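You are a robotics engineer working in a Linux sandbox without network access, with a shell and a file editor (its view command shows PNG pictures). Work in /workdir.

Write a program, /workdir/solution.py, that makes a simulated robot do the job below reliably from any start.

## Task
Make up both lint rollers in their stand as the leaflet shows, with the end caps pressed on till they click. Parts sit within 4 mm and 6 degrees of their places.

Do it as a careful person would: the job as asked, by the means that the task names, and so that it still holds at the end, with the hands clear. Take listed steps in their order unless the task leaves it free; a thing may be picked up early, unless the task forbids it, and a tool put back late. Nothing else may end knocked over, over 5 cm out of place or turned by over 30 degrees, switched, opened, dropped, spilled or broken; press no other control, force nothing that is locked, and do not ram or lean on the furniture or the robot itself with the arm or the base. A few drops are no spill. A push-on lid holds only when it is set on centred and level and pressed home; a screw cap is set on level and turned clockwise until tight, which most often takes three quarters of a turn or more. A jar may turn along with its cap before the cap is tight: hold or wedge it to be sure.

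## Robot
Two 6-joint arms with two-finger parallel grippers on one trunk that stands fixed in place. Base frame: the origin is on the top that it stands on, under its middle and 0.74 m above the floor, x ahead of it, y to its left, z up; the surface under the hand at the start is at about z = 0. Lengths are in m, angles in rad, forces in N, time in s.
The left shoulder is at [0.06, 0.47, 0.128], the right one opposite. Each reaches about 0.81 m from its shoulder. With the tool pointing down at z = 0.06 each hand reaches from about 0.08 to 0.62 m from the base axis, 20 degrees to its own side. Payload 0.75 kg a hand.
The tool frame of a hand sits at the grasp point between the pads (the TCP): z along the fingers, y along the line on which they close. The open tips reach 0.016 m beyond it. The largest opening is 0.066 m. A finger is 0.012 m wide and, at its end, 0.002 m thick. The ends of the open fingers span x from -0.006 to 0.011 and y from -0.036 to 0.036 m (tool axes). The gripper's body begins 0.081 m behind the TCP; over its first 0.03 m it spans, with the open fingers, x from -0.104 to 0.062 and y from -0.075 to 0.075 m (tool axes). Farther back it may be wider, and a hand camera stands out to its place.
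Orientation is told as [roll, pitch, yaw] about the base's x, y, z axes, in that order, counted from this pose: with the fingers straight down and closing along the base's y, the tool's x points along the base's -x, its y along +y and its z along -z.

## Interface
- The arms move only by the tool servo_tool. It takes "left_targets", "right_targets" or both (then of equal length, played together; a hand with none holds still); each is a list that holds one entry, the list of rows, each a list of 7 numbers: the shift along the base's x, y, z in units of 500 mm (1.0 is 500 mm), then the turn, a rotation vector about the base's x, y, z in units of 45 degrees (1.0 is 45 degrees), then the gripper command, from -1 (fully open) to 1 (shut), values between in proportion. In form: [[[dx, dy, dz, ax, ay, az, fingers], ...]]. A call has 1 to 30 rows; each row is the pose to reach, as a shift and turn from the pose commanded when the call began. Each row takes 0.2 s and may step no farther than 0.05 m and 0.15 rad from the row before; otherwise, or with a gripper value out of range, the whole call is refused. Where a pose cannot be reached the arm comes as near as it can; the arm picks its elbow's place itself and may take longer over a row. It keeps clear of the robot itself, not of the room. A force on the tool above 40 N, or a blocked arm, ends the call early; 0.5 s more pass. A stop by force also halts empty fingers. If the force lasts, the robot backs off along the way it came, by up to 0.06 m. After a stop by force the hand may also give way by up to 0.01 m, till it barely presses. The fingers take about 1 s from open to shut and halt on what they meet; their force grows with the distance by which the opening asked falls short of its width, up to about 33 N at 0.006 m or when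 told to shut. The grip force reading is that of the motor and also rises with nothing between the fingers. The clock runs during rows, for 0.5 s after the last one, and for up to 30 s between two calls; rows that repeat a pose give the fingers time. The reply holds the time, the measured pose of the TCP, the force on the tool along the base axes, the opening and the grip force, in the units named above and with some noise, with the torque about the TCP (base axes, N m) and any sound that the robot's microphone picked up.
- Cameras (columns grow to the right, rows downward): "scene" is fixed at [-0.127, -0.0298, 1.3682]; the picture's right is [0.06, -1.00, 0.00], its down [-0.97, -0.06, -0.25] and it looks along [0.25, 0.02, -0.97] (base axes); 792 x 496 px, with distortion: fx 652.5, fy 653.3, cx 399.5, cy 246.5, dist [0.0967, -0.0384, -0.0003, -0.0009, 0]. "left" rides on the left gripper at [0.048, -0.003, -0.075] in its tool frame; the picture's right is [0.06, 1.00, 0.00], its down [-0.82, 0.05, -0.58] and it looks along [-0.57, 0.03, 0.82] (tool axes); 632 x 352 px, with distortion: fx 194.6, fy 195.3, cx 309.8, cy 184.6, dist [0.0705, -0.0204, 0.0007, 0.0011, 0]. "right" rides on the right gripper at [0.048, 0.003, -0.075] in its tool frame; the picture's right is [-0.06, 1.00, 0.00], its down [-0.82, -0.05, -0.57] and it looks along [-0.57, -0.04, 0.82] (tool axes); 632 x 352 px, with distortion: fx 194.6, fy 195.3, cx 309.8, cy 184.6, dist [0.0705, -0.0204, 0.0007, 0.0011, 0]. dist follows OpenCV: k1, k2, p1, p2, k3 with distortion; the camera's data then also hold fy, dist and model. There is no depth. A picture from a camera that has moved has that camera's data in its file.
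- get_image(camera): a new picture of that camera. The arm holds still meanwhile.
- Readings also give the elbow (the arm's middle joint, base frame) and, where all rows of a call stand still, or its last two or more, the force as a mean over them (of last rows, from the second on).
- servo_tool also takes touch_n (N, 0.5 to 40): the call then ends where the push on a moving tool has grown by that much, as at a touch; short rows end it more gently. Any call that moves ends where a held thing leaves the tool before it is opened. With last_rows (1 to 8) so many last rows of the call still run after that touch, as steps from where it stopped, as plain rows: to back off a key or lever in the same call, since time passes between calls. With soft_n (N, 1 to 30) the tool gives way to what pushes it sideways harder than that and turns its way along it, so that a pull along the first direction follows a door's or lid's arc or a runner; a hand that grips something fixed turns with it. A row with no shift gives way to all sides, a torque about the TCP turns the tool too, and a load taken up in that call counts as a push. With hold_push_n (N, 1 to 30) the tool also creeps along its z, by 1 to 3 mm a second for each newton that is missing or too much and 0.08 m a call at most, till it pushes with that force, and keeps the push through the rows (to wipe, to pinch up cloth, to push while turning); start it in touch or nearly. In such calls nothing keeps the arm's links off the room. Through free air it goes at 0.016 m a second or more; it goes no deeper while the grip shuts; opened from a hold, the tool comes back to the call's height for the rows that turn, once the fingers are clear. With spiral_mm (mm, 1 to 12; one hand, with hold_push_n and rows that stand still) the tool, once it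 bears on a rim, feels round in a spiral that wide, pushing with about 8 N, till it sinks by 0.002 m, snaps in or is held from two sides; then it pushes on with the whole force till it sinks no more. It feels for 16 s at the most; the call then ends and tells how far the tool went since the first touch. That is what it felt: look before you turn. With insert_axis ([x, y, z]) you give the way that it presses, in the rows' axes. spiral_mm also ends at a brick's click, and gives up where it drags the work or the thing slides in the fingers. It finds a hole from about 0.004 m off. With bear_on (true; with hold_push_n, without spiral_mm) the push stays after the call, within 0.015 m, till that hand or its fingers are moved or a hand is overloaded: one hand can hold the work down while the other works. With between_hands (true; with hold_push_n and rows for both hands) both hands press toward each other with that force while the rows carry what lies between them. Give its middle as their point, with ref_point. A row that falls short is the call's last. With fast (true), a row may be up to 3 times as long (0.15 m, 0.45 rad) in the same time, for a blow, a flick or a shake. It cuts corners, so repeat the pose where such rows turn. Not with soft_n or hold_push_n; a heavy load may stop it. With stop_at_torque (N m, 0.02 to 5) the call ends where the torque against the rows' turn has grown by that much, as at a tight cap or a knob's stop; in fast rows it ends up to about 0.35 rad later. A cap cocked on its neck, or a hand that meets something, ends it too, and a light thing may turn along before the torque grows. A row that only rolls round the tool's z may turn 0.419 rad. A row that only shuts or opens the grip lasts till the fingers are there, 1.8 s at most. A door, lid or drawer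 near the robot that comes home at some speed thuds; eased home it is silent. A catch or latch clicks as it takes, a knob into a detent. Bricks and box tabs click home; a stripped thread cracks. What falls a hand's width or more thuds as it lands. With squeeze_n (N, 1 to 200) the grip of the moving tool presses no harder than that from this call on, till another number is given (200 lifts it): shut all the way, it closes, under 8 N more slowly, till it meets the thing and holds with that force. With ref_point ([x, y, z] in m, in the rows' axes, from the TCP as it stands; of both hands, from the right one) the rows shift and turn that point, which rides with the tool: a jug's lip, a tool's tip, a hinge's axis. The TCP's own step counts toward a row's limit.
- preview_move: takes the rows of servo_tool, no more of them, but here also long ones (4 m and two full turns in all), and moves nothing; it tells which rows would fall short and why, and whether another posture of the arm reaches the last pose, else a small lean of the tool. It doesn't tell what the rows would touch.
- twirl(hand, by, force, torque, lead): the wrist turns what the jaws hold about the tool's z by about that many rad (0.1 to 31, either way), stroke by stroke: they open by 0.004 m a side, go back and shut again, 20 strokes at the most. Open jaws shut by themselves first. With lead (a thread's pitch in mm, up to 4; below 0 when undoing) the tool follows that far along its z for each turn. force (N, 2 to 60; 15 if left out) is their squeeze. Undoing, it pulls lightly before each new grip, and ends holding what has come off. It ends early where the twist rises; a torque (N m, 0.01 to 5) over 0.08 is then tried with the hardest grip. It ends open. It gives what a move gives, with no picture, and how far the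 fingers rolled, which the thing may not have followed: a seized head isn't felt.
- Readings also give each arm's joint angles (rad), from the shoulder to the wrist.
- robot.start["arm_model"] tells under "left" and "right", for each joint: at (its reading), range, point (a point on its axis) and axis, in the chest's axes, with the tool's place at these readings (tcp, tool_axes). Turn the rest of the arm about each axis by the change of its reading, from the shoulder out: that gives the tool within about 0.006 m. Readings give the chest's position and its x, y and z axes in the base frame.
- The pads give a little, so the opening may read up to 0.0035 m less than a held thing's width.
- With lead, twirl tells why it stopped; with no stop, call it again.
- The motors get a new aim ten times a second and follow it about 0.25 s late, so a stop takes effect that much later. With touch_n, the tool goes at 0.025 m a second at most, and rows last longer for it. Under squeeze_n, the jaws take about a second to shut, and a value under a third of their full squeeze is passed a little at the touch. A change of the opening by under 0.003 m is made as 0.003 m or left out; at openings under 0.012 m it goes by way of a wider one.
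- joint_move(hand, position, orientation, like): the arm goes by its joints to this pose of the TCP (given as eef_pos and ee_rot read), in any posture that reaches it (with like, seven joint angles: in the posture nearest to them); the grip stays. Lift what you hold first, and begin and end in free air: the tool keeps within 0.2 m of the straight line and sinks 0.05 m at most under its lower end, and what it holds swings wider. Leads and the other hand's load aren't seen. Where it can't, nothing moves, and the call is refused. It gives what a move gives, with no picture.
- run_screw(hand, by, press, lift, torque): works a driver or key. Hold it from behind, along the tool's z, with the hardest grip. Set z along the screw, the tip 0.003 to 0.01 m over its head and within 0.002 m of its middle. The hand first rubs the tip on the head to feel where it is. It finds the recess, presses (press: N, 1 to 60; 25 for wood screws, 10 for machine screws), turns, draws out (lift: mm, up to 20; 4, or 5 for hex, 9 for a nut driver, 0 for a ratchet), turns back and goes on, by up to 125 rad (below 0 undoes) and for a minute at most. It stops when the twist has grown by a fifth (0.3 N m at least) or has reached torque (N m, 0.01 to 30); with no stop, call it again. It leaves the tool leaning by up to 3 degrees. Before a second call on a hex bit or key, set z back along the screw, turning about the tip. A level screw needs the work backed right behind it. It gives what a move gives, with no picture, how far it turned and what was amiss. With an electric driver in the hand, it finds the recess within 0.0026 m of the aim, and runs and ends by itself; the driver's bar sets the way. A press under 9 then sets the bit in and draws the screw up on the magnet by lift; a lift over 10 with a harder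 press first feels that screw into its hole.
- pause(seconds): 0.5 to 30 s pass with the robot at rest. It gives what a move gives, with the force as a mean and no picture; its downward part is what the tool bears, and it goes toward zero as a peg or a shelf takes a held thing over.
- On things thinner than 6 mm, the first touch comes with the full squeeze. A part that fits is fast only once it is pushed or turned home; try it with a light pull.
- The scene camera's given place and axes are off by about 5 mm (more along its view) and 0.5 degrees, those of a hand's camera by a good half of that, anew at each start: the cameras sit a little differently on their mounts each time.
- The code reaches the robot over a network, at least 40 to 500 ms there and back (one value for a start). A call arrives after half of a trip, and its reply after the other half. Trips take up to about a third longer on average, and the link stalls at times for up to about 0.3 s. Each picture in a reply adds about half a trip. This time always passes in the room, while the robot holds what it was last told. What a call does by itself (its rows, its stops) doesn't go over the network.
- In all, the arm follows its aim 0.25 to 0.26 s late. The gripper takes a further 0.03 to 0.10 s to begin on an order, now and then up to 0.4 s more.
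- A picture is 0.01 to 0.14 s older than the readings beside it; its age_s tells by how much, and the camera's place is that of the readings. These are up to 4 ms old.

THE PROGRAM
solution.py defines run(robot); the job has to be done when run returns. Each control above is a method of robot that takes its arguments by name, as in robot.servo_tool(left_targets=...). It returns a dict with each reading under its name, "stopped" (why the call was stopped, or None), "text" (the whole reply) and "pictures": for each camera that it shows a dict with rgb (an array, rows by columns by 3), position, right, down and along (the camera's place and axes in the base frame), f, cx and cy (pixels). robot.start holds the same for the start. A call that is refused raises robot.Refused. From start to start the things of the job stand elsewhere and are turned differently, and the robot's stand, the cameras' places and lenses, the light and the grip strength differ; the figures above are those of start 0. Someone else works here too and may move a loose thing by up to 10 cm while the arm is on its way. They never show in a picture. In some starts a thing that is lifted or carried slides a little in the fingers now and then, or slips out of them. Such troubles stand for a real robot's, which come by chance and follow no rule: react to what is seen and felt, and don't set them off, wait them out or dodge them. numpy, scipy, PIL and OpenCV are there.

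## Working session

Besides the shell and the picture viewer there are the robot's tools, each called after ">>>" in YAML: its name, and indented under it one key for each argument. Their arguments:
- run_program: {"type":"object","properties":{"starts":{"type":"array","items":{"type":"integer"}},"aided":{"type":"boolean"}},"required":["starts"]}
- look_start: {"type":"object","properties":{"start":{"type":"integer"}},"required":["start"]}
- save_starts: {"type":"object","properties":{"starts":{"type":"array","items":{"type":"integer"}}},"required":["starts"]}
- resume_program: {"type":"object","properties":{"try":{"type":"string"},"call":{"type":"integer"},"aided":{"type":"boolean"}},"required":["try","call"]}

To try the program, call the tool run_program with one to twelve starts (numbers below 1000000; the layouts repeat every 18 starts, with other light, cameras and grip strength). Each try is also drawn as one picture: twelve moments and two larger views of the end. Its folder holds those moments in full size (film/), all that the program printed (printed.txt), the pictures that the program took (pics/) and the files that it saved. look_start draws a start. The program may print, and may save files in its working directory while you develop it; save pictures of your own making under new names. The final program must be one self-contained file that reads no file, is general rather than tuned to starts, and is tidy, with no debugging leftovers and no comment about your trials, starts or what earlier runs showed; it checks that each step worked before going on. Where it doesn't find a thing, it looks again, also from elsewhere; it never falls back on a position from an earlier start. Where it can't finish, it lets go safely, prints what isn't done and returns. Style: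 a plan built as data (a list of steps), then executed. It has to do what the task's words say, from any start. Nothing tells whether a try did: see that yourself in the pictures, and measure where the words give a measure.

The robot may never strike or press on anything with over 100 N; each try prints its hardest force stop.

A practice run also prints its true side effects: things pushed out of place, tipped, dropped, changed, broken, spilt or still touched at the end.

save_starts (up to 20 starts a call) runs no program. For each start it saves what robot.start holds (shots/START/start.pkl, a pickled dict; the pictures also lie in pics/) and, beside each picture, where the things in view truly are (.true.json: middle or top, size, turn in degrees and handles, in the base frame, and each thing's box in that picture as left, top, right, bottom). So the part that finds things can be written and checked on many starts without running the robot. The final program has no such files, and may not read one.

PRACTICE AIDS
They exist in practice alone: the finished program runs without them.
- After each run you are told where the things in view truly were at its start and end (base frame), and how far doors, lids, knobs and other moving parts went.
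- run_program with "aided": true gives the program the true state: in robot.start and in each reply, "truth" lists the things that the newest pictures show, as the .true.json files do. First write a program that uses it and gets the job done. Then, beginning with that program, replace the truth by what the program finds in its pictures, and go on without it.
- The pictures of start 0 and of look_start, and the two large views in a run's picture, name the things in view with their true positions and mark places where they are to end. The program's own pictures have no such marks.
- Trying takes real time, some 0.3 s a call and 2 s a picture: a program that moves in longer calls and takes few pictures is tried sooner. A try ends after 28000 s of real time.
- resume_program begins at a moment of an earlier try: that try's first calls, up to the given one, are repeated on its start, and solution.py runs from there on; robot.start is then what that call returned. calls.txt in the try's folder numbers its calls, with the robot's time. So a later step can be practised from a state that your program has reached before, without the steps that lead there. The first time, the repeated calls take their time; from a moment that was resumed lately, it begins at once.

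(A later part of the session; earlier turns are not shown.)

```bash
cd /workdir && cat parts/30_fit.py parts/40_kinematics.py
```

```text
# ---------------------------------------------------------------------------------------------
# Fitting the shapes' edges to pictures
# ---------------------------------------------------------------------------------------------

STEP = 0.5          # px between the samples across an edge
EDGE_NOISE = 1.2    # px; neighbouring samples err together, so this is more than their scatter


class Frame:
    """A pose, in the world or riding on another frame."""

    def __init__(self, T, parent=None):
        self.T, self.parent = T, parent

    @property
    def world(self):
        return self.parent.world @ self.T if self.parent else self.T

    def rides_on(self, other):
        return self is other or (self.parent is not None and self.parent.rides_on(other))

    def attach(self, parent):
        self.T, self.parent = (inv(parent.world) if parent else np.eye(4)) @ self.world, parent


class Thing(Frame):
    def __init__(self, name, T, parent=None, shape=None):
        super().__init__(T, parent)
        self.name, self.shape = name, shape or PARTS[name]

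    def at(self, height):
        return apply(self.world, Z * height)

    @property
    def axis(self):
        return self.world[:3, 2]

    @property
    def middle(self):
        return self.at(self.shape.height / 2)

    def hides(self, eye, points):
        back = inv(self.world)
        return self.shape.hides(apply(back, eye), apply(back, points))

    def distance(self, points):
        return self.shape.distance(apply(inv(self.world), points))


def camera_pose(picture):
    axes = np.column_stack([picture["right"], picture["down"], picture["along"]])
    return pose(rot(turn_of(axes)), picture["position"])


class View(Frame):
    """A picture with its lens, its camera's pose and what of the robot stands in its way."""

    def __init__(self, picture):
        super().__init__(camera_pose(picture))
        self.rgb = cv2.GaussianBlur(picture["rgb"].astype(np.float32), (0, 0), 0.6)
        self.focal = np.array([picture["f"], picture.get("fy", picture["f"])])
        self.centre = np.array([picture["cx"], picture["cy"]])
        self.dist = np.array(picture.get("dist", np.zeros(5)), float)
        self.size = np.array(self.rgb.shape[1::-1])
        self.free = np.ones(self.rgb.shape[:2], bool)
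        self.robot_balls = None

    @property
    def eye(self):
        return self.world[:3, 3]

    def project(self, points):
        """Pixels of world points; those far outside the field of view land far outside the picture."""
        local = apply(inv(self.world), points)
        depth = np.maximum(local[..., 2], 1e-4)
        x, y = local[..., 0] / depth, local[..., 1] / depth
        k1, k2, p1, p2 = self.dist[:4]
        r2 = np.minimum(x * x + y * y, 1.1 * ((self.size / 2 / self.focal) ** 2).sum())
        gain = 1 + k1 * r2 + k2 * r2 * r2 + 2 * np.clip(p1 * y + p2 * x, -0.02, 0.02)
        return np.stack([x * gain + p2 * r2, y * gain + p1 * r2], -1) * self.focal + self.centre

    def rays(self, pixels):
        plane = ((np.asarray(pixels, float) - self.centre) / self.focal).reshape(-1, 1, 2)
        plane = cv2.undistortPoints(plane, np.eye(3), self.dist).reshape(-1, 2)
        return unit(np.column_stack([plane, np.ones(len(plane))]) @ self.world[:3, :3].T)

    def shows(self, points, things=()):
        """Which points lie in the picture, with neither the robot nor any of the things before them."""
        pixels = self.project(points)
        seen = ((pixels > 3) & (pixels < self.size - 4)).all(-1)
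        column, row = np.rint(pixels[seen]).astype(int).T
        seen[seen] = self.free[row, column]
        if self.robot_balls is not None:
            seen[seen] = ~behind_balls(self.eye, points[seen], *self.robot_balls)
        for thing in things:
            seen[seen] = ~thing.hides(self.eye, points[seen])
        return seen

    def sample(self, pixels, image=None):
        pixels = pixels.astype(np.float32)
        image = self.rgb if image is None else image
        return cv2.remap(image, pixels[..., 0], pixels[..., 1], cv2.INTER_LINEAR, borderMode=cv2.BORDER_REPLICATE)


class Loose:
    """How far a fit may move a frame: spreads of shift and turn, in axes of its parent, about a pivot of its own."""

    def __init__(self, frame, shift, turn, pivot=np.zeros(3), axes=np.eye(3)):
        self.frame, self.start, self.pivot = frame, frame.T, np.asarray(pivot, float)
        spread = np.concatenate([np.broadcast_to(shift, 3), np.broadcast_to(turn, 3)])
        self.basis = (np.kron(np.eye(2), axes) * spread)[:, spread > 0]

    @classmethod
    def within(cls, frame, covariance):
        loose = cls(frame, 1.0, 1.0)
        loose.basis = np.linalg.cholesky(covariance)
        return loose

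    def set(self, x):
        move = self.basis @ x
        self.frame.T = shifted(turned(self.start, move[3:], apply(self.start, self.pivot)), move[:3])

    def slopes(self, points, pull):
        """How pull . point changes with each parameter, for points that ride on the frame."""
        R = self.frame.parent.world[:3, :3] if self.frame.parent else np.eye(3)
        arm = points - apply(self.frame.world, self.pivot)
        return np.hstack([pull @ R, np.cross(arm, pull) @ R]) @ self.basis


def cue_fits(inner, outer):
    """For each cue, how well the colours on the two sides of an edge go with it (0 to 1)."""
    red, green, blue = np.moveaxis(np.log((inner + 12) / (outer + 12)), -1, 0)
    light = (red + green + blue) / 6
    tells = np.stack([0 * light + 0.04, np.maximum(light, 0.04), light, -light,
                      red - green + 0.6 * np.maximum(light, 0), blue - red, blue - red, green - blue])
    return 1 / (1 + np.exp(np.clip(0.5 - tells / 0.03, -20, 20)))


class Outline:
    """The edges of one thing that one view shows, and how the picture runs across them."""

    def __init__(self, view, thing, others):
        self.view, self.thing = view, thing
        T = thing.world
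        rows = thing.shape.edges(apply(inv(T), view.eye), view.focal[0])
        rows = rows[view.shows(apply(T, rows[:, :3]), {thing, *others})]
        self.local, self.cue = rows[:, :3], rows[:, 9].astype(int)
        points = apply(T, self.local)
        self.pixels = view.project(points)
        slope = (view.project(points[:, None] + 1e-5 * np.eye(3)) - self.pixels[:, None]) / 1e-5
        along, outward = (np.einsum("nk,nkj->nj", rows[:, k:k + 3] @ T[:3, :3].T, slope) for k in (3, 6))
        across = unit(along[:, ::-1] * [1, -1])
        self.across = across * np.where((across * outward).sum(1) < 0, -1, 1)[:, None]
        self.pull = np.einsum("nkj,nj->nk", slope, self.across)

    def slopes(self, loose):
        points = apply(self.thing.world, self.local)
        return np.hstack([each.slopes(points, self.pull)
                          * (int(self.thing.rides_on(each.frame)) - int(self.view.rides_on(each.frame)))
                          for each in loose])

    def moved(self):
        return ((self.view.project(apply(self.thing.world, self.local)) - self.pixels) * self.across).sum(1)

    def scan(self, reach):
        """Offsets across the edges; there the steepness of the picture, and how like each edge it is (0 to 1)."""
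        offsets = np.arange(-reach - 2, reach + 2 + STEP / 2, STEP)
        pixels = self.pixels[:, None] + self.across[:, None] * offsets[:, None]
        aside = (self.across[:, ::-1] * [1.2, -1.2])[:, None]
        colour = sum(self.view.sample(pixels + k * aside) for k in (-1, 0, 1)) / 3
        steep = length(colour[:, 5:-3] - colour[:, 3:-5]) / np.sqrt(3)
        right_way = cue_fits(colour[:, :-8], colour[:, 8:])[self.cue, np.arange(len(self.cue))]
        contrast = steep / (colour[:, 4:-4].mean(-1) + 40)
        likeness = contrast ** 2 / (contrast ** 2 + 0.02 ** 2) * (0.25 + 0.75 * right_way)
        return offsets[4:-4], steep, likeness

    def match(self, reach):
        """For each sample, how far off the best edge within reach lies and how good it is."""
        offsets, steep, likeness = self.scan(np.ceil(reach) + 1)
        before, here, after = steep[:, :-2], steep[:, 1:-1], steep[:, 2:]
        peaks = ((here >= before) & (here > after)) * likeness[:, 1:-1]
        best = (peaks * np.sqrt(here) * np.exp(-(offsets[1:-1] / reach) ** 2)).argmax(1)
        before, here, after, good = (a[np.arange(len(best)), best] for a in (before, here, after, peaks))
        between = np.clip((after - before) / np.maximum(4 * here - 2 * before - 2 * after, 1e-6), -0.5, 0.5)
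        return offsets[1:-1][best] + STEP * between, good


class Fit:
    """Moves the loose frames till the things' edges lie on the edges in the views."""

    def __init__(self, views, things, loose, others=()):
        self.views, self.things, self.loose, self.others = views, things, loose, [*things, *others]
        for each in loose:
            each.start = each.frame.T
        self.cuts = np.cumsum([each.basis.shape[1] for each in loose])
        self.x = np.zeros(self.cuts[-1])
        self.covariance = np.eye(len(self.x))

    def set(self, x):
        self.x = x
        for each, part in zip(self.loose, np.split(x, self.cuts[:-1])):
            each.set(part)

    def outlines(self):
        found = (Outline(view, thing, self.others) for view in self.views for thing in self.things)
        return [outline for outline in found if len(outline.local)]

    def search(self, rounds=(1.0, 0.3)):
        """Tries many poses at once, each round in a narrower share of the allowed spread."""
        for share in rounds:
            outlines = self.outlines()
            if not outlines:
                break
            slopes = np.vstack([outline.slopes(self.loose) for outline in outlines]).astype(np.float32)
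            reach = int(np.clip(3 * share * np.percentile(length(slopes), 80), 4, 45))
            likeness = []
            for outline in outlines:
                _, steep, like = outline.scan(reach)
                likeness.append(like * (steep / (ndimage.maximum_filter1d(steep, 7) + 1e-6)) ** 4)
            chosen = random.permutation(len(slopes))[:350]
            self.set(self.x + self.anneal(slopes[chosen] / STEP, np.vstack(likeness)[chosen], share))
        return self

    def anneal(self, slopes, likeness, share):
        middle, last = likeness.shape[1] // 2, likeness.shape[1] - 1
        rows = np.arange(len(slopes)) * likeness.shape[1]
        elite, scatter = np.zeros((1, len(self.x))), share * np.eye(len(self.x))
        for width in np.geomspace(max(middle / 8, 1.5), 1.0, 7):
            table = ndimage.gaussian_filter1d(ndimage.maximum_filter1d(likeness, 2 * int(width) + 1), width)
            table[:, [0, last]] = table.mean()
            tries = elite[random.integers(len(elite), size=900)] + random.normal(size=(900, len(self.x))) @ scatter.T
            tries[:len(elite)] = elite
            places = np.clip(tries.astype(np.float32) @ slopes.T + (middle + 0.5), 0, last).astype(np.int32)
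            score = table.ravel()[places + rows].mean(1) - 0.006 * ((self.x + tries) ** 2).sum(1)
            elite = tries[np.argsort(-score)[:40]]
            scatter = 0.6 * np.linalg.cholesky(np.atleast_2d(np.cov(elite.T)) + 1e-6 * np.eye(len(self.x)))
        return elite[0]

    def refine(self, reaches=(3.0, 2.0, 1.5)):
        """Robust least squares on the nearest edges."""
        for reach in reaches:
            outlines = self.outlines()
            if not outlines:
                break
            wanted, good = np.hstack([outline.match(reach) for outline in outlines])
            slopes = np.vstack([outline.slopes(self.loose) for outline in outlines])
            step = np.zeros(len(self.x))
            for scale in np.geomspace(reach, max(reach / 4, 0.45), 6):
                weight = good / (1 + ((wanted - slopes @ step) / scale) ** 2) ** 2 / EDGE_NOISE ** 2
                self.covariance = np.linalg.inv(slopes.T * weight @ slopes + np.eye(len(step)))
                step = self.covariance @ (slopes.T * weight @ wanted - self.x)
            self.set(self.x + step)
        return self

    def doubt(self, which=0):
        """Covariance of the shift and turn of one loose frame."""
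        span = slice(self.cuts[which - 1] if which else 0, self.cuts[which])
        return self.loose[which].basis @ self.covariance[span, span] @ self.loose[which].basis.T


def support(views, thing, others=()):
    """The share of a thing's expected edges that the views bear out, and how many samples that rests on."""
    outlines = [Outline(view, thing, others) for view in views]
    matches = [outline.match(1.5) for outline in outlines if len(outline.local)]
    if not matches:
        return 0.0, 0
    offset, good = np.hstack(matches)
    return float(np.mean(good * np.exp(-(offset / 1.2) ** 2))), len(good)


def best_fit(views, thing, others, shift, turn, pivot, scales=(1,)):
    """Fits a thing with its spreads scaled in several ways and keeps the best; gives the support for that."""
    start, results = thing.T, []
    for scale in scales:
        thing.T = start
        Fit(views, [thing], [Loose(thing, np.multiply(shift, scale), np.multiply(turn, scale), pivot)],
            others).search().refine()
        results.append((support(views, thing, others), thing.T))
    found, thing.T = max(results, key=lambda result: result[0][0])
    return found
# ---------------------------------------------------------------------------------------------
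# The arm's build. Joint angles may be stacked along any leading axes.
# ---------------------------------------------------------------------------------------------

SIDES = {"left": 1.0, "right": -1.0}
SHOULDER = np.array([0.06, 0.47, 0.128])
UPPER_ARM, FOREARM, HAND = np.array([0.05955, 0.0, 0.3]), 0.3, 0.1997
CHAIN = [(pose(), 2), (pose(), 1), (shifted(spun(1, -90 * DEG), UPPER_ARM), 1), (pose(p=X * FOREARM), 0),
         (pose(), 1), (pose(), 0)]
TOOL = shifted(spun(1, 90 * DEG), X * HAND)
HAND_CAMERA = np.array([0.0475, -0.0028, -0.0753])
FINGERS_DOWN = np.diag([-1.0, 1.0, -1.0])
LOWEST = np.array([-3.054, -1.815, 0.035, -3.054, -1.833, -3.054])
HIGHEST = np.array([3.054, 1.222, 3.107, 3.054, 2.199, 3.054])
WIDEST = 0.066
SWEEP = np.array([0.5, 0.5, 0.45, 0.2, 0.25, 0.13])     # about how far the hand sweeps for a radian of each joint
MASSES = [(1, UPPER_ARM / 2, 0.8), (2, X * 0.15, 0.85), (5, np.array([0.08, 0.0, 0.01]), 0.75)]

# Balls (x, y, z, radius) that enclose each link; those of a finger are counted from its inner face.
UPPER_ARM_BALLS = MM * np.array([(0, 0, 160, 42), (0, 0, 220, 42), (0, 0, 285, 42), (60, 0, 300, 72)])
FOREARM_BALLS = MM * np.array([(75, 0, 0, 50), (130, 0, 0, 45), (185, 0, 0, 45), (240, 0, 0, 45), (295, 0, 0, 47)])
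GRIPPER_BALLS = MM * np.array([(0, 0, -160, 44), (0, 0, -122, 44), (-82, 0, -113, 37), (-50, 0, -122, 30),
                               (48, 0, -84, 22), (32, 0, -105, 22),
                               *((x, y, -92, 21) for x in (-9, 9) for y in (-58, -35, -12, 12, 35, 58))])
FINGER_BALLS = MM * np.array([(side * x, y, z, radius) for side in (-1, 1) for x, y, z, radius in (
    (3, 1.5, 13.5, 2.5), (4, 3, 6, 3), (5, 5, -1, 4.5), (7, 7.5, -10, 5.5), (9, 10, -20, 7), (12, 13, -31, 8.5),
    (15, 16, -43, 11), (9, 22, -62, 15), (8, 24, -76, 16))])


def links(base, joints):
    """The frames of the six links, then the tool's."""
    frames = []
    for k, (offset, axis) in enumerate(CHAIN):
        base = base @ offset @ spun(axis, joints[..., k])
        frames.append(base)
    return [*frames, base @ TOOL]


def joints_for(base, tool, bend, margin=0.15):
    """The angles that put the tool at a pose, the wrist bent down (1) or up (-1); NaN where it is out of reach."""
    wrist = inv(base) @ tool @ inv(TOOL)
    x, y, z = np.moveaxis(wrist[..., :3, 3], -1, 0)
    upper, skew = length(UPPER_ARM), np.arctan2(UPPER_ARM[0], UPPER_ARM[2])
    cosine = (x * x + y * y + z * z - upper ** 2 - FOREARM ** 2) / (2 * upper * FOREARM)
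    elbow = np.arccos(np.clip(cosine, -1, 1))
    waist = np.arctan2(y, x)
    lean = np.arctan2(np.hypot(x, y), z) - np.arctan2(FOREARM * np.sin(elbow), upper + FOREARM * np.cos(elbow))
    M = spun(1, 90 * DEG - lean - elbow) @ spun(2, -waist) @ wrist
    joints = np.stack(np.broadcast_arrays(
        waist, lean - skew, elbow + skew, np.arctan2(bend * M[..., 1, 0], -bend * M[..., 2, 0]),
        bend * np.arccos(np.clip(M[..., 0, 0], -1, 1)), np.arctan2(bend * M[..., 0, 1], bend * M[..., 0, 2])), -1)
    within = (elbow > 0.1 + 2 * margin) & ((joints > LOWEST + margin) & (joints < HIGHEST - margin)).all(-1)
    return np.where(within[..., None], joints, np.nan)


def leverage(frames, point):
    """For each joint, a row: how a point that rides on the tool shifts, and how it turns."""
    axes = np.array([frame[:3, axis] for frame, (_, axis) in zip(frames, CHAIN)])
    return np.hstack([np.cross(axes, point - np.array(frames)[:6, :3, 3]), axes])


def load(joints):
    """The torque that the arm's own weight puts on each joint."""
    frames = links(pose(), joints)
    return sum(-9.81 * mass * leverage(frames, apply(frames[link], centre))[:, 2] * (np.arange(6) <= link)
               for link, centre, mass in MASSES)


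def body_balls(frames, opening):
    """Centres and radii of the balls of a whole arm, from the shoulder out."""
    finger = FINGER_BALLS + [0, opening / 2, 0, 0]
    groups = [(1, UPPER_ARM_BALLS), (2, FOREARM_BALLS), (6, GRIPPER_BALLS), (6, finger), (6, finger * [1, -1, 1, 1])]
    return (np.concatenate([apply_each(frames[link], balls[:, :3]) for link, balls in groups], -2),
            np.concatenate([balls[:, 3] for _, balls in groups]))
```

```bash
cd /workdir && cat parts/50_arm.py parts/60_planning.py
```

```text
# ---------------------------------------------------------------------------------------------
# One arm: where it truly is, and how to bring its soft joints to a pose
# ---------------------------------------------------------------------------------------------

SAG = np.array([0.0, 3.7, 1.9, 13.0, 10.0, 0.0]) / 1000             # rad per N m of its own weight
FRICTION = np.array([3.2, 16.5, 7.0, 4.2, 5.5, 2.5]) / 1000         # rad that a moving joint trails its command
STIFFNESS = np.array([120.0, 150.0, 300.0, 120.0, 75.0, 75.0])      # N m per rad

# What lies between the readings and the truth: joint offsets, joint flex, the base's pose, the camera's mount.
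OFFSETS, FLEX, BASE, MOUNT = (slice(k, k + 6) for k in (0, 6, 12, 18))
ERROR_SPREAD = np.array([0.025] * 6 + [0.0, 0.005, 0.005, 0.02, 0.02, 0.02]
                        + [0.008, 0.008, 0.003, 0.007, 0.007, 0.007] + [0.003] * 3 + [0.007] * 3)
UNEXPLAINED = np.diag([0.8 * MM] * 3 + [0.15 * DEG] * 3) ** 2


def nudged(T, move):
    return pose(rot(move[..., 3:]) @ T[:3, :3], T[:3, 3] + move[..., :3])


class Arm:
    def __init__(self, robot, side):
        self.robot, self.side, self.held, self.sounds = robot, side, None, []
        self.shoulder = pose(p=SHOULDER * [1, SIDES[side], 1])
        self.signs = np.array([-SIDES[side], 1, 1, -SIDES[side], 1, -SIDES[side]])
        self.error, self.doubt = np.zeros(24), np.diag(ERROR_SPREAD ** 2)
        self.lead = np.array([-FRICTION, FRICTION])
        self.hand, self.grip = Frame(pose()), WIDEST
        self.take(robot.start)
        self.aim = None
        tool, camera = self.told_tool(self.reading), camera_pose(robot.start["pictures"][side])
        self.told_mount = pose((inv(tool) @ camera)[:3, :3], HAND_CAMERA * [1, SIDES[side], 1])
        self.told_offset = difference(camera, tool @ self.told_mount)[:3]

    # Where the arm is

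    @property
    def base(self):
        return nudged(self.shoulder, self.error[BASE])

    @property
    def mount(self):
        return nudged(self.told_mount, self.error[MOUNT])

    @property
    def joints(self):
        return self.reading + self.deflection(self.reading, self.error)

    @staticmethod
    def deflection(reading, error):
        return error[..., OFFSETS] + error[..., FLEX] * load(reading)

    def reading_for(self, joints):
        return joints - self.deflection(joints - self.deflection(joints, self.error), self.error)

    def told_tool(self, reading):
        return links(self.shoulder, reading)[-1]

    def tool(self, joints):
        return links(self.base, joints)[-1]

    def balls(self):
        return body_balls(links(self.base, self.joints), self.opening)

    def reach(self, tools):
        """The joint angles for tool poses near the present one."""
        joints = joints_for(self.base, tools, np.sign(self.joints[4]), margin=0.0)
        if np.isnan(joints).any():
            raise Trouble(f"the {self.side} hand cannot reach on from here")
        return joints

    def take(self, reply):
        """Takes in the readings of a reply."""
        self.opening = reply[f"{self.side}_opening"]
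        self.reading = np.delete(reply[f"{self.side}_joint angles"], 2) * self.signs
        R = Rotation.from_euler("xyz", reply[f"{self.side}_ee_rot"]).as_matrix() @ FINGERS_DOWN
        self.read_as(pose(R, reply[f"{self.side}_eef_pos"]))
        self.sounds += [line for line in reply["text"].splitlines() if line.startswith("heard")]
        if reply["stopped"]:
            self.aim = None
            raise Trouble(f"the {self.side} arm stopped: {reply['stopped']}")

    def read_as(self, tool):
        """Brings the joint readings in line with the finer reading of the tool's pose."""
        frames, weight = links(self.shoulder, self.reading), np.array([4, 4, 4, 1, 1, 1])
        slopes = leverage(frames, tool[:3, 3]) * weight
        miss = difference(tool, frames[-1]) * weight
        self.reading = self.reading + np.linalg.solve(slopes @ slopes.T + 0.005 * np.eye(6), slopes @ miss)
        self.hand.T = self.tool(self.joints)

    def camera_model(self):
        """Where the camera should be by what is known of the errors, and how that depends on them."""
        errors = self.error + 1e-6 * np.eye(25, 24, -1)
        tools = links(nudged(self.shoulder, errors[:, BASE]), self.reading + self.deflection(self.reading, errors))[-1]
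        cameras = tools @ nudged(self.told_mount, errors[:, MOUNT])
        return cameras[0], difference(cameras[1:], cameras[0]).T / 1e-6

    def find_fingers(self, picture):
        """Learns from the fingers' edges how the camera sits on the hand."""
        view = View(picture)
        view.T = self.told_mount
        fingers = Thing("fingers", pose(), shape=Fingers(self.opening))
        fit = Fit([view], [fingers], [Loose(view, 2.5 * MM, 0.3 * DEG)]).search().refine()
        if support([view], fingers)[0] > 0.5:
            self.error[MOUNT], self.doubt[MOUNT, MOUNT] = difference(view.T, self.told_mount), fit.doubt()

    def view_of(self, picture):
        """A picture of the hand's camera, placed by the readings and with the fingers masked."""
        self.read_as(shifted(camera_pose(picture), -self.told_offset) @ inv(self.told_mount))
        view, fingers = View(picture), Fingers(self.opening)
        view.T = self.hand.T @ self.mount
        mask = np.zeros(view.free.shape, np.uint8)
        for side in (1, -1):
            corners = view.project(apply(self.hand.T, fingers.place(fingers.corners, side)))
            cv2.fillConvexPoly(mask, cv2.convexHull(corners.astype(np.int32)), 1)
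        view.free = cv2.dilate(mask, np.ones((9, 9))) == 0
        return view

    def learn_from(self, view, landmarks, others):
        """Places a fresh view by the landmarks in it, and learns the arm's errors from that (a Kalman update)."""
        expected, slopes = self.camera_model()
        loose = Loose.within(view, slopes @ self.doubt @ slopes.T + UNEXPLAINED)
        fit = Fit([view], landmarks, [loose], others).search().refine()
        shares, counts = np.transpose([support([view], each, others) for each in landmarks])
        if counts.sum() < 15 or shares @ counts < 0.45 * counts.sum() or (shares[counts > 30] < 0.35).any():
            view.T = expected
            return False
        gain = self.doubt @ slopes.T @ inv(loose.basis).T
        self.error = self.error + gain @ fit.x
        self.doubt = self.doubt - gain @ (np.eye(6) - fit.covariance) @ gain.T
        self.hand.T = view.T @ inv(self.mount)
        return True

    # Moving

    def aim_for(self, reading, way):
        """The command that ends at a reading, each joint coming from below (1), above (-1) or resting (0)."""
        return reading - SAG * load(reading) + (self.lead[0] * (1 - way) + self.lead[1] * (1 + way)) / 2

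    def send(self, aim):
        tool = self.told_tool(aim)
        angles = Rotation.from_matrix(tool[:3, :3] @ FINGERS_DOWN).as_euler("xyz")
        try:
            reply = self.robot.joint_move(hand=self.side, position=tool[:3, 3].tolist(), orientation=angles.tolist(),
                                          like=np.insert(aim * self.signs, 2, 0).tolist())
        except self.robot.Refused as refusal:
            raise Trouble(f"a move of the {self.side} arm was refused: {refusal}")
        self.aim = aim
        self.take(reply)

    def move(self, joints):
        """One move by the joints through free air; what it falls short by tells how much they trail."""
        goal = self.reading_for(joints)
        way = np.sign(goal - self.reading) * (np.abs(goal - self.reading) * SWEEP > 0.35 * MM)
        self.send(self.aim_for(goal, way))
        short = np.clip(goal - self.reading, -0.006, 0.006) * np.array([0.6, 0.6, 0.5, 0.3, 0.3, 0.2])
        usual = np.array([-FRICTION, FRICTION])
        self.lead = np.clip(self.lead + short * [way < 0, way > 0], usual - 0.012, usual + 0.012)

    def follow(self, path):
        for joints in path:
            start = self.joints
            for share in np.linspace(0, 1, int(np.abs(joints - start).max() / 0.6) + 2)[1:]:
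                self.move(start + share * (joints - start))

    def relax(self):
        """Takes the strain off the joints, so that they do not creep on."""
        self.send(self.aim_for(self.reading, 0))

    def goal_for(self, tools):
        """Joint angles that move the hand, as last seen or read, to these poses."""
        return self.reach(tools @ inv(self.hand.T) @ self.tool(self.joints))

    def settle(self, tool, tolerance, point=np.zeros(3)):
        """Moves till a point of the tool lies within tolerance of where the pose puts it; height counts half."""
        def miss():
            return length((apply(self.hand.T, point) - apply(self.tool(goal), point)) * [1, 1, 0.5])

        goal = self.goal_for(tool)
        for tries_left in range(5, -1, -1):
            self.move(goal)
            if miss() < tolerance or not tries_left:
                self.relax()
                if miss() < 1.3 * tolerance:
                    break

    def play(self, aims, **options):
        """Sends joint commands as servo rows."""
        if self.aim is None:
            self.relax()
        for first in range(0, len(aims), 30):
            batch = np.array(aims[first:first + 30])
            moves = difference(self.told_tool(batch), self.told_tool(self.aim)) / np.repeat([0.5, 45 * DEG], 3)
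            rows = np.column_stack([moves, np.full(len(batch), 1 - 2 * self.grip / WIDEST)])
            reply = self.robot.servo_tool(**{f"{self.side}_targets": [rows.tolist()]}, **options)
            self.aim = batch[-1]
            self.take(reply)

    def glide(self, tool, step):
        """A straight move at one step a row, for the way to and from the work."""
        if self.aim is None:
            self.relax()
        move = difference(tool, self.hand.T)
        count = int(max(length(move[:3]) / step, length(move[3:]) / 0.06)) + 1
        readings = np.array([self.reading, *map(self.reading_for, self.goal_for(between(self.hand.T, tool, count)))])
        ways = np.clip(np.diff(readings, axis=0) * count / 0.001, -1, 1)
        aims = [self.aim_for(reading, way) for reading, way in zip(readings, [ways[0], *ways])]
        rest = self.aim_for(readings[-1], 0)
        self.play([*self.ramp(self.aim, aims[0]), *aims[1:], aims[-1], aims[-1], *self.ramp(aims[-1], rest)])

    @staticmethod
    def ramp(start, end):
        return np.linspace(start, end, int(np.abs(end - start).max() / 0.012) + 2)[1:]

    def push(self, force, point):
        """Bears on what the tool touches with a force that acts at a point, then eases off again."""
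        torque = leverage(links(self.base, self.joints), point)[:, :3] @ force
        strained = self.aim_for(self.reading, np.tanh(torque / 0.5)) + torque / STIFFNESS
        rest = self.aim_for(self.reading, 0)
        self.play([*self.ramp(rest, strained), strained, strained, strained, *self.ramp(strained, rest)[::-2][::-1]])

    def set_grip(self, opening, squeeze=200):
        if opening != self.grip:
            if self.aim is None:
                self.relax()
            self.grip = opening
            self.play([self.aim] * 2, squeeze_n=squeeze)
# ---------------------------------------------------------------------------------------------
# Planning: where to grip, where to watch from, and how to get there
# ---------------------------------------------------------------------------------------------

STANDOFF = 0.055    # how far back along the fingers a grip is approached from, and left
LIFT = 0.045
HOVER = 0.020
SPINS = spun(2, np.arange(0, 360, 15) * DEG)

OWN_BODY = [Thing("mast", axis_pose([0, 0, 0.03], [-0.167, 0, 0.544]), shape=Lathe([(0, 35), (570, 35)], (), ANY)),
            Thing("mast foot", pose(), shape=Lathe([(0, 58), (100, 58)], (), ANY)),
            *(Thing("turret", pose(p=flat(SHOULDER) * [1, side, 1]),
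                    shape=Lathe([(0, 112), (160, 112)], (), ANY, hull=[(0, 22, 112), (22, 160, 75)]))
              for side in SIDES.values())]


def parked(arm):
    return np.array([-0.3 * SIDES[arm.side], -0.3, 1.8, 0.0, 1.2, 0.0])


def as_obstacle(arm, joints):
    return Thing("arm", pose(), shape=Balls(*body_balls(links(arm.base, joints), arm.opening)))


def gap(balls, things):
    """How near each set of balls comes to any of the things."""
    centres, radii = balls
    return np.concatenate([np.minimum.reduce([(thing.distance(batch) - radii).min(-1) for thing in things])
                           for batch in np.array_split(centres, centres.size // 60000 + 1)])


def backed(tools, by):
    return tools @ pose(p=-Z * by)


def route(arm, goal, obstacles, margin=0.025):
    """Joint angles to pass through, so that the arm and what it holds keep clear of the obstacles."""
    def clearance(joints):
        frames = links(arm.base, joints)
        centres, radii = body_balls(frames, arm.opening)
        if arm.held:
            carried = arm.held.shape.balls()
            centres = np.hstack([centres, apply_each(frames[-1] @ arm.held.T, carried[:, :3])])
            radii = np.append(radii, carried[:, 3])
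        upper, hand = len(UPPER_ARM_BALLS), len(UPPER_ARM_BALLS) + len(FOREARM_BALLS)
        own = length(centres[:, :upper, None] - centres[:, None, hand:]) - radii[:upper, None] - radii[hand:]
        return np.minimum(gap((centres, radii), obstacles), own.min((1, 2)))

    def roomy(joints):
        from_ends = cdist(joints * SWEEP, ends * SWEEP)
        return clearance(joints) >= np.minimum((at_ends - 2 * MM + 0.08 * from_ends).min(1), margin)

    def passable(a, b):
        return roomy(np.linspace(a, b, int(length((b - a) * SWEEP) / 0.008) + 2)).all()

    ends = np.array([arm.joints, goal])
    at_ends = np.minimum(clearance(ends), 0.6 * margin)
    if passable(*ends):
        return [goal]
    share = np.clip(random.uniform(-0.4, 1.4, (500, 1)), 0, 1)
    vias = ends[0] + share * (goal - ends[0]) + random.normal(size=(500, 6)) * random.uniform(0.05, 0.6, (500, 1))
    vias = np.clip(vias, LOWEST + 0.15, HIGHEST - 0.15)
    vias = vias[(np.abs(vias[:, 4]) > 0.15) & (vias[:, 2] > 0.5)]
    nodes = np.vstack([ends, vias[roomy(vias)][:150]])
    costs, tried = cdist(nodes * SWEEP, nodes * SWEEP) ** 1.2 + 0.04, set()
    for _ in range(600):
        totals, towards = dijkstra(costs, indices=1, return_predecessors=True)
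        if np.isinf(totals[0]):
            break
        path = [0]
        while path[-1] != 1:
            a, b = path[-1], towards[path[-1]]
            if (a, b) not in tried and not passable(nodes[a], nodes[b]):
                costs[a, b] = costs[b, a] = 0
                break
            tried.add((a, b))
            path.append(b)
        else:
            return nodes[path[1:]]
    if margin > 0.015:
        return route(arm, goal, obstacles, margin / 2)
    raise Trouble(f"no clear way for the {arm.side} arm")


def rate(arm, ways, opening, obstacles, close_by=()):
    """Joint angles and costs for candidate ways of the tool (..., poses along the way, 4, 4), with either bend of
    the wrist as a new first axis. Obstacles are given room where there is any; things close by are just not touched."""
    joints = np.stack([joints_for(arm.base, ways, bend) for bend in (1, -1)])
    costs = np.full(joints.shape[:-2], np.inf)
    usable = np.ptp(joints, axis=-2).max(-1) < 1.1
    if usable.any():
        balls = body_balls(links(arm.base, joints[usable]), opening)
        room = gap(balls, obstacles).min(-1)
        fits = (room > 3 * MM) & (gap(balls, close_by).min(-1) > 1 * MM if close_by else True)
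        wrist = np.abs(joints[usable][..., 3:])
        cost = (8 * np.maximum(1 - room / 0.02, 0) ** 2 + 6 * np.maximum(1 - wrist[..., 1].min(-1) / 0.6, 0) ** 2
                + 0.15 * (wrist[..., ::2] ** 2).sum(-1).max(-1) + np.maximum(1.2 - joints[usable][..., 2].min(-1), 0))
        costs[usable] = np.where(fits, cost, np.inf)
    return joints, costs


# Where a part may be gripped, best first: height on it and depth beyond the TCP (mm); the best slope of the fingers.
Grips = namedtuple("Grips", "places slope squeeze")
GRIPS = {
    "pink handle": Grips([(59, 7), (108, 3), (130, 3)], 25, 30),
    "white handle": Grips([(76, 3)], 25, 30),
    "short roll": Grips([(36, 3), (52, 3)], 40, 12),
    "long roll": Grips([(52, 3), (70, 3), (88, 3)], 40, 12),
    "spool": Grips([(52, 3), (70, 3), (90, 3)], 40, 25),
    "pink cap": Grips([(10, 11), (12, 10), (13, 8)], 55, 30),
    "white cap": Grips([(10, 11), (12, 10), (13, 8)], 55, 30),
    "cover": Grips([(60, 3), (85, 3), (115, 3)], 35, 10),
}
SLOPES = (5, 15, 25, 35, 45, 55, 70, 88)
REVERSIBLE = ("short roll", "long roll", "spool")

Transfer = namedtuple("Transfer", "cost arm reverse take take_joints give give_joints")


def grip_poses(name):
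    """Tool poses in the part's frame, with the hand's camera toward the part's foot, and their costs."""
    grips, poses, costs = GRIPS[name], [], []
    for (rank, (height, depth)), slope in product(enumerate(grips.places), SLOPES):
        poses.append(backed(shifted(spun(1, (90 + slope) * DEG), Z * height * MM), depth * MM))
        costs.append(0.6 * rank + ((slope - grips.slope) / 20) ** 2)
    return np.array(poses), np.array(costs)


def opening_for(part):
    return min(2 * part.shape.radius_at(GRIPS[part.name].places[0][0] * MM) + 0.022, WIDEST)


def reversal(part):
    return shifted(spun(0, np.pi), Z * part.shape.height)


def plan_transfer(arm, part, seat, travel, obstacles, ground, beneath):
    """The best way for an arm to take a part and bring it down by travel into the pose seat."""
    grips, grip_costs = grip_poses(part.name)
    grips, opening = SPINS @ grips[:, None], opening_for(part)
    tools = seat @ grips
    ways = [*(shifted(tools, Z * rise) for rise in np.linspace(travel + HOVER, 0, 4)), backed(tools, STANDOFF)]
    give_joints, give_costs = rate(arm, np.stack(ways, -3), opening, obstacles, [*ground, *beneath])
    best = Transfer(np.inf, *[None] * 6)
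    for reverse in (False, True) if part.name in REVERSIBLE and part.axis[2] < 0.7 else (False,):
        tools = (part.world @ reversal(part) if reverse else part.world) @ grips
        ways = [*(backed(tools, by) for by in np.linspace(STANDOFF, 0, 4)), shifted(tools, Z * LIFT)]
        take_joints, take_costs = rate(arm, np.stack(ways, -3), opening, [*obstacles, *beneath], [*ground, part])
        change = take_joints[:, None, :, :, None, -1] - give_joints[None, :, :, None, :, 0]
        costs = (take_costs[:, None, :, :, None] + give_costs[None, :, :, None, :] + grip_costs[:, None, None]
                 + np.nan_to_num(length(change * SWEEP)))
        a, b, k, i, j = np.unravel_index(costs.argmin(), costs.shape)
        if costs.min() < best.cost:
            best = Transfer(costs.min(), arm, reverse, grips[k, i], take_joints[a, k, i], grips[k, j],
                            give_joints[b, k, j])
    return best


def plan_viewpoint(arm, point, distance, slope, obstacles, across=None, keep_out=()):
    """Joint angles from which the hand's camera sees a point between the open fingers: from about the distance and
    the slope (degrees) given, and as nearly square to the direction across as can be."""
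    distances, slopes, headings = np.array(list(product(
        distance * np.array([0.85, 1, 1.2, 1.5, 2]), slope + np.array([-15, 0, 15, 30]), range(0, 360, 15)))).T
    turns = spun(2, headings * DEG) @ spun(1, (125 + slopes) * DEG)
    cameras = turns @ arm.mount
    eyes = point - cameras[:, :3, 2] * distances[:, None]
    joints, costs = rate(arm, shifted(turns, eyes - cameras[:, :3, 3])[:, None], WIDEST, [*obstacles, *keep_out])
    sight = point + unit(eyes - point)[:, None] * np.linspace(0.05, distances, 12).T[:, :, None]
    costs += 4 * np.abs(np.log(distances / distance)) + ((slopes - slope) / 20) ** 2
    costs += 6 * np.clip(1 - gap((sight, 0.0), obstacles) / 0.015, 0, 1)
    if across is not None:
        costs += 4 * (unit(flat(eyes - point)) @ unit(flat(across))) ** 2
    if np.isinf(costs.min()):
        raise Trouble(f"the {arm.side} hand has nowhere to look from")
    return joints[np.unravel_index(costs.argmin(), costs.shape)][0]
```

```bash
cd /workdir && cat parts/75_bench.py parts/80_work.py
```

```text
# ---------------------------------------------------------------------------------------------
# The bench: what is known to stand where, and looking for it
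# ---------------------------------------------------------------------------------------------

TABLE = Thing("table", pose(), shape=Box([-2, -2, -1], [2, 2, 0]))
# The arms stay over the robot's own footprint sideways, and below its head.
LIMITS = [Thing("limit", pose(), shape=Box(low, high)) for low, high in (
    ([-2, 0.58, -1], [2, 2, 2]), ([-2, -2, -1], [2, -0.58, 2]), ([-2, -2, 0.62], [2, 2, 2]))]
UNSEEN = Thing("unseen", pose(), shape=Box([0.05, -0.55, -1], [2, 0.55, 0.15]))
LOOKOUTS = [(-0.13, 0.30), (0.14, 0.33), (-0.13, 0.06)]


class Bench:
    def __init__(self, robot):
        self.robot = robot
        self.arms = [Arm(robot, side) for side in SIDES]
        for arm in self.arms:
            arm.find_fingers(robot.start["pictures"][arm.side])
        self.parts, self.fixtures, self.board, self.stand = {}, [], None, None

    def other(self, arm):
        return self.arms[arm is self.arms[0]]

    @property
    def things(self):
        return [self.board, self.stand, *self.parts.values()]

    @property
    def ground(self):
        return [TABLE, self.board]

    def obstacles(self, *but):
        everything = (*OWN_BODY, *LIMITS, *self.fixtures, TABLE, *self.things)
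        return [thing for thing in everything if thing and thing not in but]

    def go(self, arm, joints, *also):
        other = self.other(arm)
        if np.abs(joints - arm.joints).max() > 0.03:
            arm.follow(route(arm, joints, [*self.obstacles(arm.held), as_obstacle(other, other.joints), *also]))

    def park(self, arm, *also):
        self.go(arm, parked(arm), *also)

    def look(self, arm):
        view = arm.view_of(self.robot.get_image(camera=arm.side)["pictures"][arm.side])
        view.robot_balls = self.other(arm).balls()
        was = view.T  # dev
        if not arm.learn_from(view, [self.board, self.stand], self.things):
            arm.learn_from(view, [self.board], self.things)
        note("look", arm.side, difference(view.T, was) * 1e3)  # dev
        return view

    def look_down(self, arm, point):
        other = self.other(arm)
        obstacles = [*self.obstacles(), as_obstacle(other, other.joints)]
        self.go(arm, plan_viewpoint(arm, point, 0.36, 55, obstacles, keep_out=[UNSEEN]), UNSEEN)
        return self.look(arm)

    def tour(self):
        views = []
        for arm in self.arms:
            self.park(self.other(arm), UNSEEN)
            for x, y in LOOKOUTS:
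                views.append(self.look_down(arm, apply(self.board.T, [x, y * SIDES[arm.side], 0])))
            self.robot.get_image(camera="scene")
        return views
# ---------------------------------------------------------------------------------------------
# The work
# ---------------------------------------------------------------------------------------------

# Heights count up from the bottom of the hole: where the part's foot meets what it goes onto, and where it ends.
Step = namedtuple("Step", "part hole onto mouth seat clicks")
PLAN = [
    Step("pink handle", "TRAVEL", None, Stand.depth, 0.0, False),
    Step("short roll", "TRAVEL", "pink handle", 0.146, 0.080, False),
    Step("pink cap", "TRAVEL", "pink handle", 0.155, 0.146, True),
    Step("white handle", "HOME", None, Stand.depth, 0.0, False),
    Step("spool", "HOME", "white handle", 0.224, 0.113, False),
    Step("long roll", "HOME", "spool", 0.215, 0.113, False),
    Step("white cap", "HOME", "white handle", 0.224, 0.215, True),
    Step("cover", "HOME", "white cap", 0.231, 0.109, False),
]
HANDLES = {step.hole: step.part for step in PLAN if step.onto is None}


class Fitting:
    """One go at a step of the plan."""

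    def __init__(self, bench, step):
        self.bench, self.step, self.part = bench, step, bench.parts[step.part]
        self.roller = [bench.parts[done.part] for done in PLAN[:PLAN.index(step)] if done.hole == step.hole]
        self.transfer = self.plan()
        self.arm, self.watcher = self.transfer.arm, bench.other(self.transfer.arm)

    @property
    def hole(self):
        return self.bench.stand.world @ pose(p=[0, Stand.holes[self.step.hole][0], Stand.height - Stand.depth])

    @property
    def guide(self):
        """The frame along whose z the part has to slide on."""
        if not self.roller:
            return self.hole
        handle, onto = self.roller[0].world, self.bench.parts[self.step.onto]
        return handle @ pose(p=flat(apply(inv(handle), onto.at(onto.shape.height))))

    @property
    def foot(self):
        return apply(inv(self.guide), self.part.at(0))

    def plan(self):
        bench, step, part = self.bench, self.step, self.part
        beneath, seat = [bench.stand, *self.roller], self.hole @ pose(p=Z * step.seat)
        obstacles = bench.obstacles(part, *beneath, *bench.ground)
        best = min((plan_transfer(arm, part, seat, step.mouth - step.seat,
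                                  [*obstacles, as_obstacle(other, parked(other))], bench.ground, beneath)
                    for arm, other in (bench.arms, bench.arms[::-1])), key=lambda transfer: transfer.cost)
        if best.arm is None:
            raise Trouble(f"no hand can get at the {part.name}")
        if best.reverse:
            part.T = part.T @ reversal(part)
        note("plan", part.name, best.arm.side, best.cost, "slope", np.arcsin(-best.take[2, 2]) / DEG, "h", best.take[2, 3] * 1e3, best.take_joints[3], best.give_joints[0])  # dev
        return best

    def sight(self, scales):
        """Looks where the resting part is now."""
        part, view = self.part, self.bench.look(self.arm)
        was = part.middle  # dev
        turn = np.array([0.6, 0.6, 3 * length(flat(part.axis))]) * DEG
        share, count = best_fit([view], part, self.bench.things, np.array([2, 2, 0.4]) * MM, turn,
                                Z * part.shape.height / 2, scales)
        note("sight", part.name, (part.middle - was) * 1e3, part.axis, share, count)  # dev
        snap("sight " + part.name, [view], [part], self.bench.things)  # dev
        if share < (0.25 if part.shape.clear else 0.38):
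            raise Trouble(f"the {part.name} is not where it was")

    def take(self):
        bench, arm, part, transfer = self.bench, self.arm, self.part, self.transfer
        bench.park(self.watcher)
        arm.set_grip(opening_for(part))
        bench.go(arm, transfer.take_joints[0])
        self.sight((1, 3))
        arm.glide(backed(part.world @ transfer.take, 6 * MM), 6 * MM)
        self.sight((1,))
        arm.settle(part.world @ transfer.take, 1.2 * MM)
        note("at grip", difference(arm.hand.T, part.world @ transfer.take) * 1e3)  # dev
        arm.set_grip(0, GRIPS[part.name].squeeze)
        if abs(2 * part.shape.radius_at(min(transfer.take[2, 3], part.shape.height - 2 * MM)) - 2 * MM - arm.opening) > 3.5 * MM:
            raise Trouble(f"the fingers missed the {part.name}")
        part.attach(arm.hand)
        arm.held = part
        arm.glide(shifted(arm.hand.T, Z * LIFT), 6 * MM)

    def measure(self, scales=(1,)):
        """Sees with both hands' cameras how the part and the roller under it stand."""
        bench, part, roller = self.bench, self.part, self.roller
        views = [bench.look(self.watcher), bench.look(self.arm)]
        was = part.T  # dev
        pivot = Z * apply(inv(part.world), self.arm.hand.T[:3, 3])[2] if self.arm.held else Z * part.shape.height / 2
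        shift, turn = (([2, 0.7, 2], [1.2, 3.5, 1.2]) if self.arm.held else ([1, 1, 2], [1, 1, 0])) * np.array([[MM], [DEG]])
        best_fit(views, part, bench.things, shift, turn, pivot, scales)
        loose = [Loose(bench.stand, [0.5 * MM, 0.5 * MM, 0], [0, 0, 0.3 * DEG])]
        loose += [Loose(handle, 0.4 * MM, [1.3 * DEG, 1.3 * DEG, 0], Z * 0.02) for handle in roller[:1]]
        Fit(views, [bench.stand, *roller], loose, bench.things).search()
        loose += [Loose(each, 0.4 * MM, [0.3 * DEG, 0.3 * DEG, 0], Z * each.shape.height / 2) for each in roller[1:]]
        loose += [Loose(part, shift, turn, pivot), *(Loose(view, 0.4 * MM, 0.08 * DEG) for view in views)]
        Fit(views, [part, *roller, bench.stand, bench.board], loose, bench.things).refine()
        note("measure", part.name, "foot", self.foot * 1e3, "tilt", swing(self.guide[:3, 2], part.axis)[:2] / DEG, "change", difference(part.T, was) * 1e3, [np.round(support([v], t, bench.things), 2).tolist() for t in (part, *roller[:1]) for v in views], "handle", *[x for t in roller[:1] for x in (apply(inv(self.hole), t.at(0)) * 1e3, t.axis[:2] / DEG)])  # dev
        snap("measure " + part.name, views[::-1], [part, *roller, bench.stand], bench.things)  # dev

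    def tool_for(self, guide, height):
        """The pose of the tool that has the part on the z axis of guide, with its foot at a height."""
        foot = self.part.at(0)
        upright = turned(self.arm.hand.T, swing(self.part.axis, guide[:3, 2]), foot)
        return shifted(upright, apply(guide, Z * height) - foot)

    def bring(self):
        bench, arm = self.bench, self.arm
        bench.go(arm, self.transfer.give_joints[0])
        mouth = apply(self.guide, Z * (self.step.mouth + 0.005))
        obstacles = [*bench.obstacles(), as_obstacle(arm, self.transfer.give_joints)]
        self.watcher.set_grip(WIDEST)
        bench.go(self.watcher, plan_viewpoint(self.watcher, mouth, 0.17, 15 if self.roller else 40, obstacles,
                                              arm.hand.T[:3, 2]))
        self.measure((1, 2, 4))

    def start_on(self):
        """Lines the part up just over the mouth and lowers it a little; where it catches, lifts it and aims anew."""
        arm, mouth = self.arm, self.step.mouth
        for aside in (0 * X, 0 * X, *spokes(5)[[0, 2, 4, 1, 3]] * 1.2 * MM):
            for _ in range(3):
                arm.settle(shifted(self.tool_for(self.guide, mouth + 3 * MM), aside), 0.7 * MM, self.part.T[:3, 3])
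                self.measure()
                if length(flat(self.part.at(0) - aside - apply(self.guide, Z * mouth))) < 1.1 * MM:
                    break
            arm.glide(shifted(self.tool_for(self.guide, mouth - 7 * MM), aside), 1.5 * MM)
            self.measure()
            if self.foot[2] < mouth - 3.3 * MM and length(flat(self.foot)) < 4 * MM:
                return
            note("CAUGHT")  # dev
            arm.glide(shifted(arm.hand.T, Z * (mouth + 4 * MM - self.foot[2])), 3 * MM)
        raise Trouble(f"the {self.part.name} does not start on")

    def slide_home(self):
        seat = self.step.seat
        for _ in range(9):
            height = max(self.foot[2] - 0.03, seat - 2 * MM)
            self.arm.glide(self.tool_for(self.hole, height), 3 * MM)
            note("slide", self.foot * 1e3, height)  # dev
            if self.foot[2] > height + 4 * MM or height < seat:
                self.measure((1, 2))
                if self.foot[2] < seat + 2 * MM:
                    return
        raise Trouble(f"the {self.part.name} does not slide home")

    def press_home(self):
        self.arm.sounds.clear()
        for force in (10, 17, 24, 30):
            self.arm.push(-Z * force, self.part.middle)
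            self.measure()
            if any("snap" in sound or "click" in sound for sound in self.arm.sounds):
                return
        raise Trouble(f"the {self.part.name} does not click")

    def let_go(self):
        arm, part = self.arm, self.part
        arm.set_grip(opening_for(part))
        arm.held = None
        part.attach(self.roller[0] if self.roller else self.bench.stand)
        arm.glide(backed(arm.hand.T, STANDOFF), 8 * MM)
        self.measure((1, 2))
        if length(self.foot - Z * self.step.seat) > 3.5 * MM:
            raise Trouble(f"the {part.name} does not sit in its place")

    def carry_out(self):
        for action in (self.take, self.bring, self.start_on, self.press_home if self.step.clicks else self.slide_home,
                       self.let_go):
            action()


def run(robot):
    bench = Bench(robot)
    bench.survey()
    for step in PLAN:
        Fitting(bench, step).carry_out()
    for arm in bench.arms:
        bench.park(arm)
```

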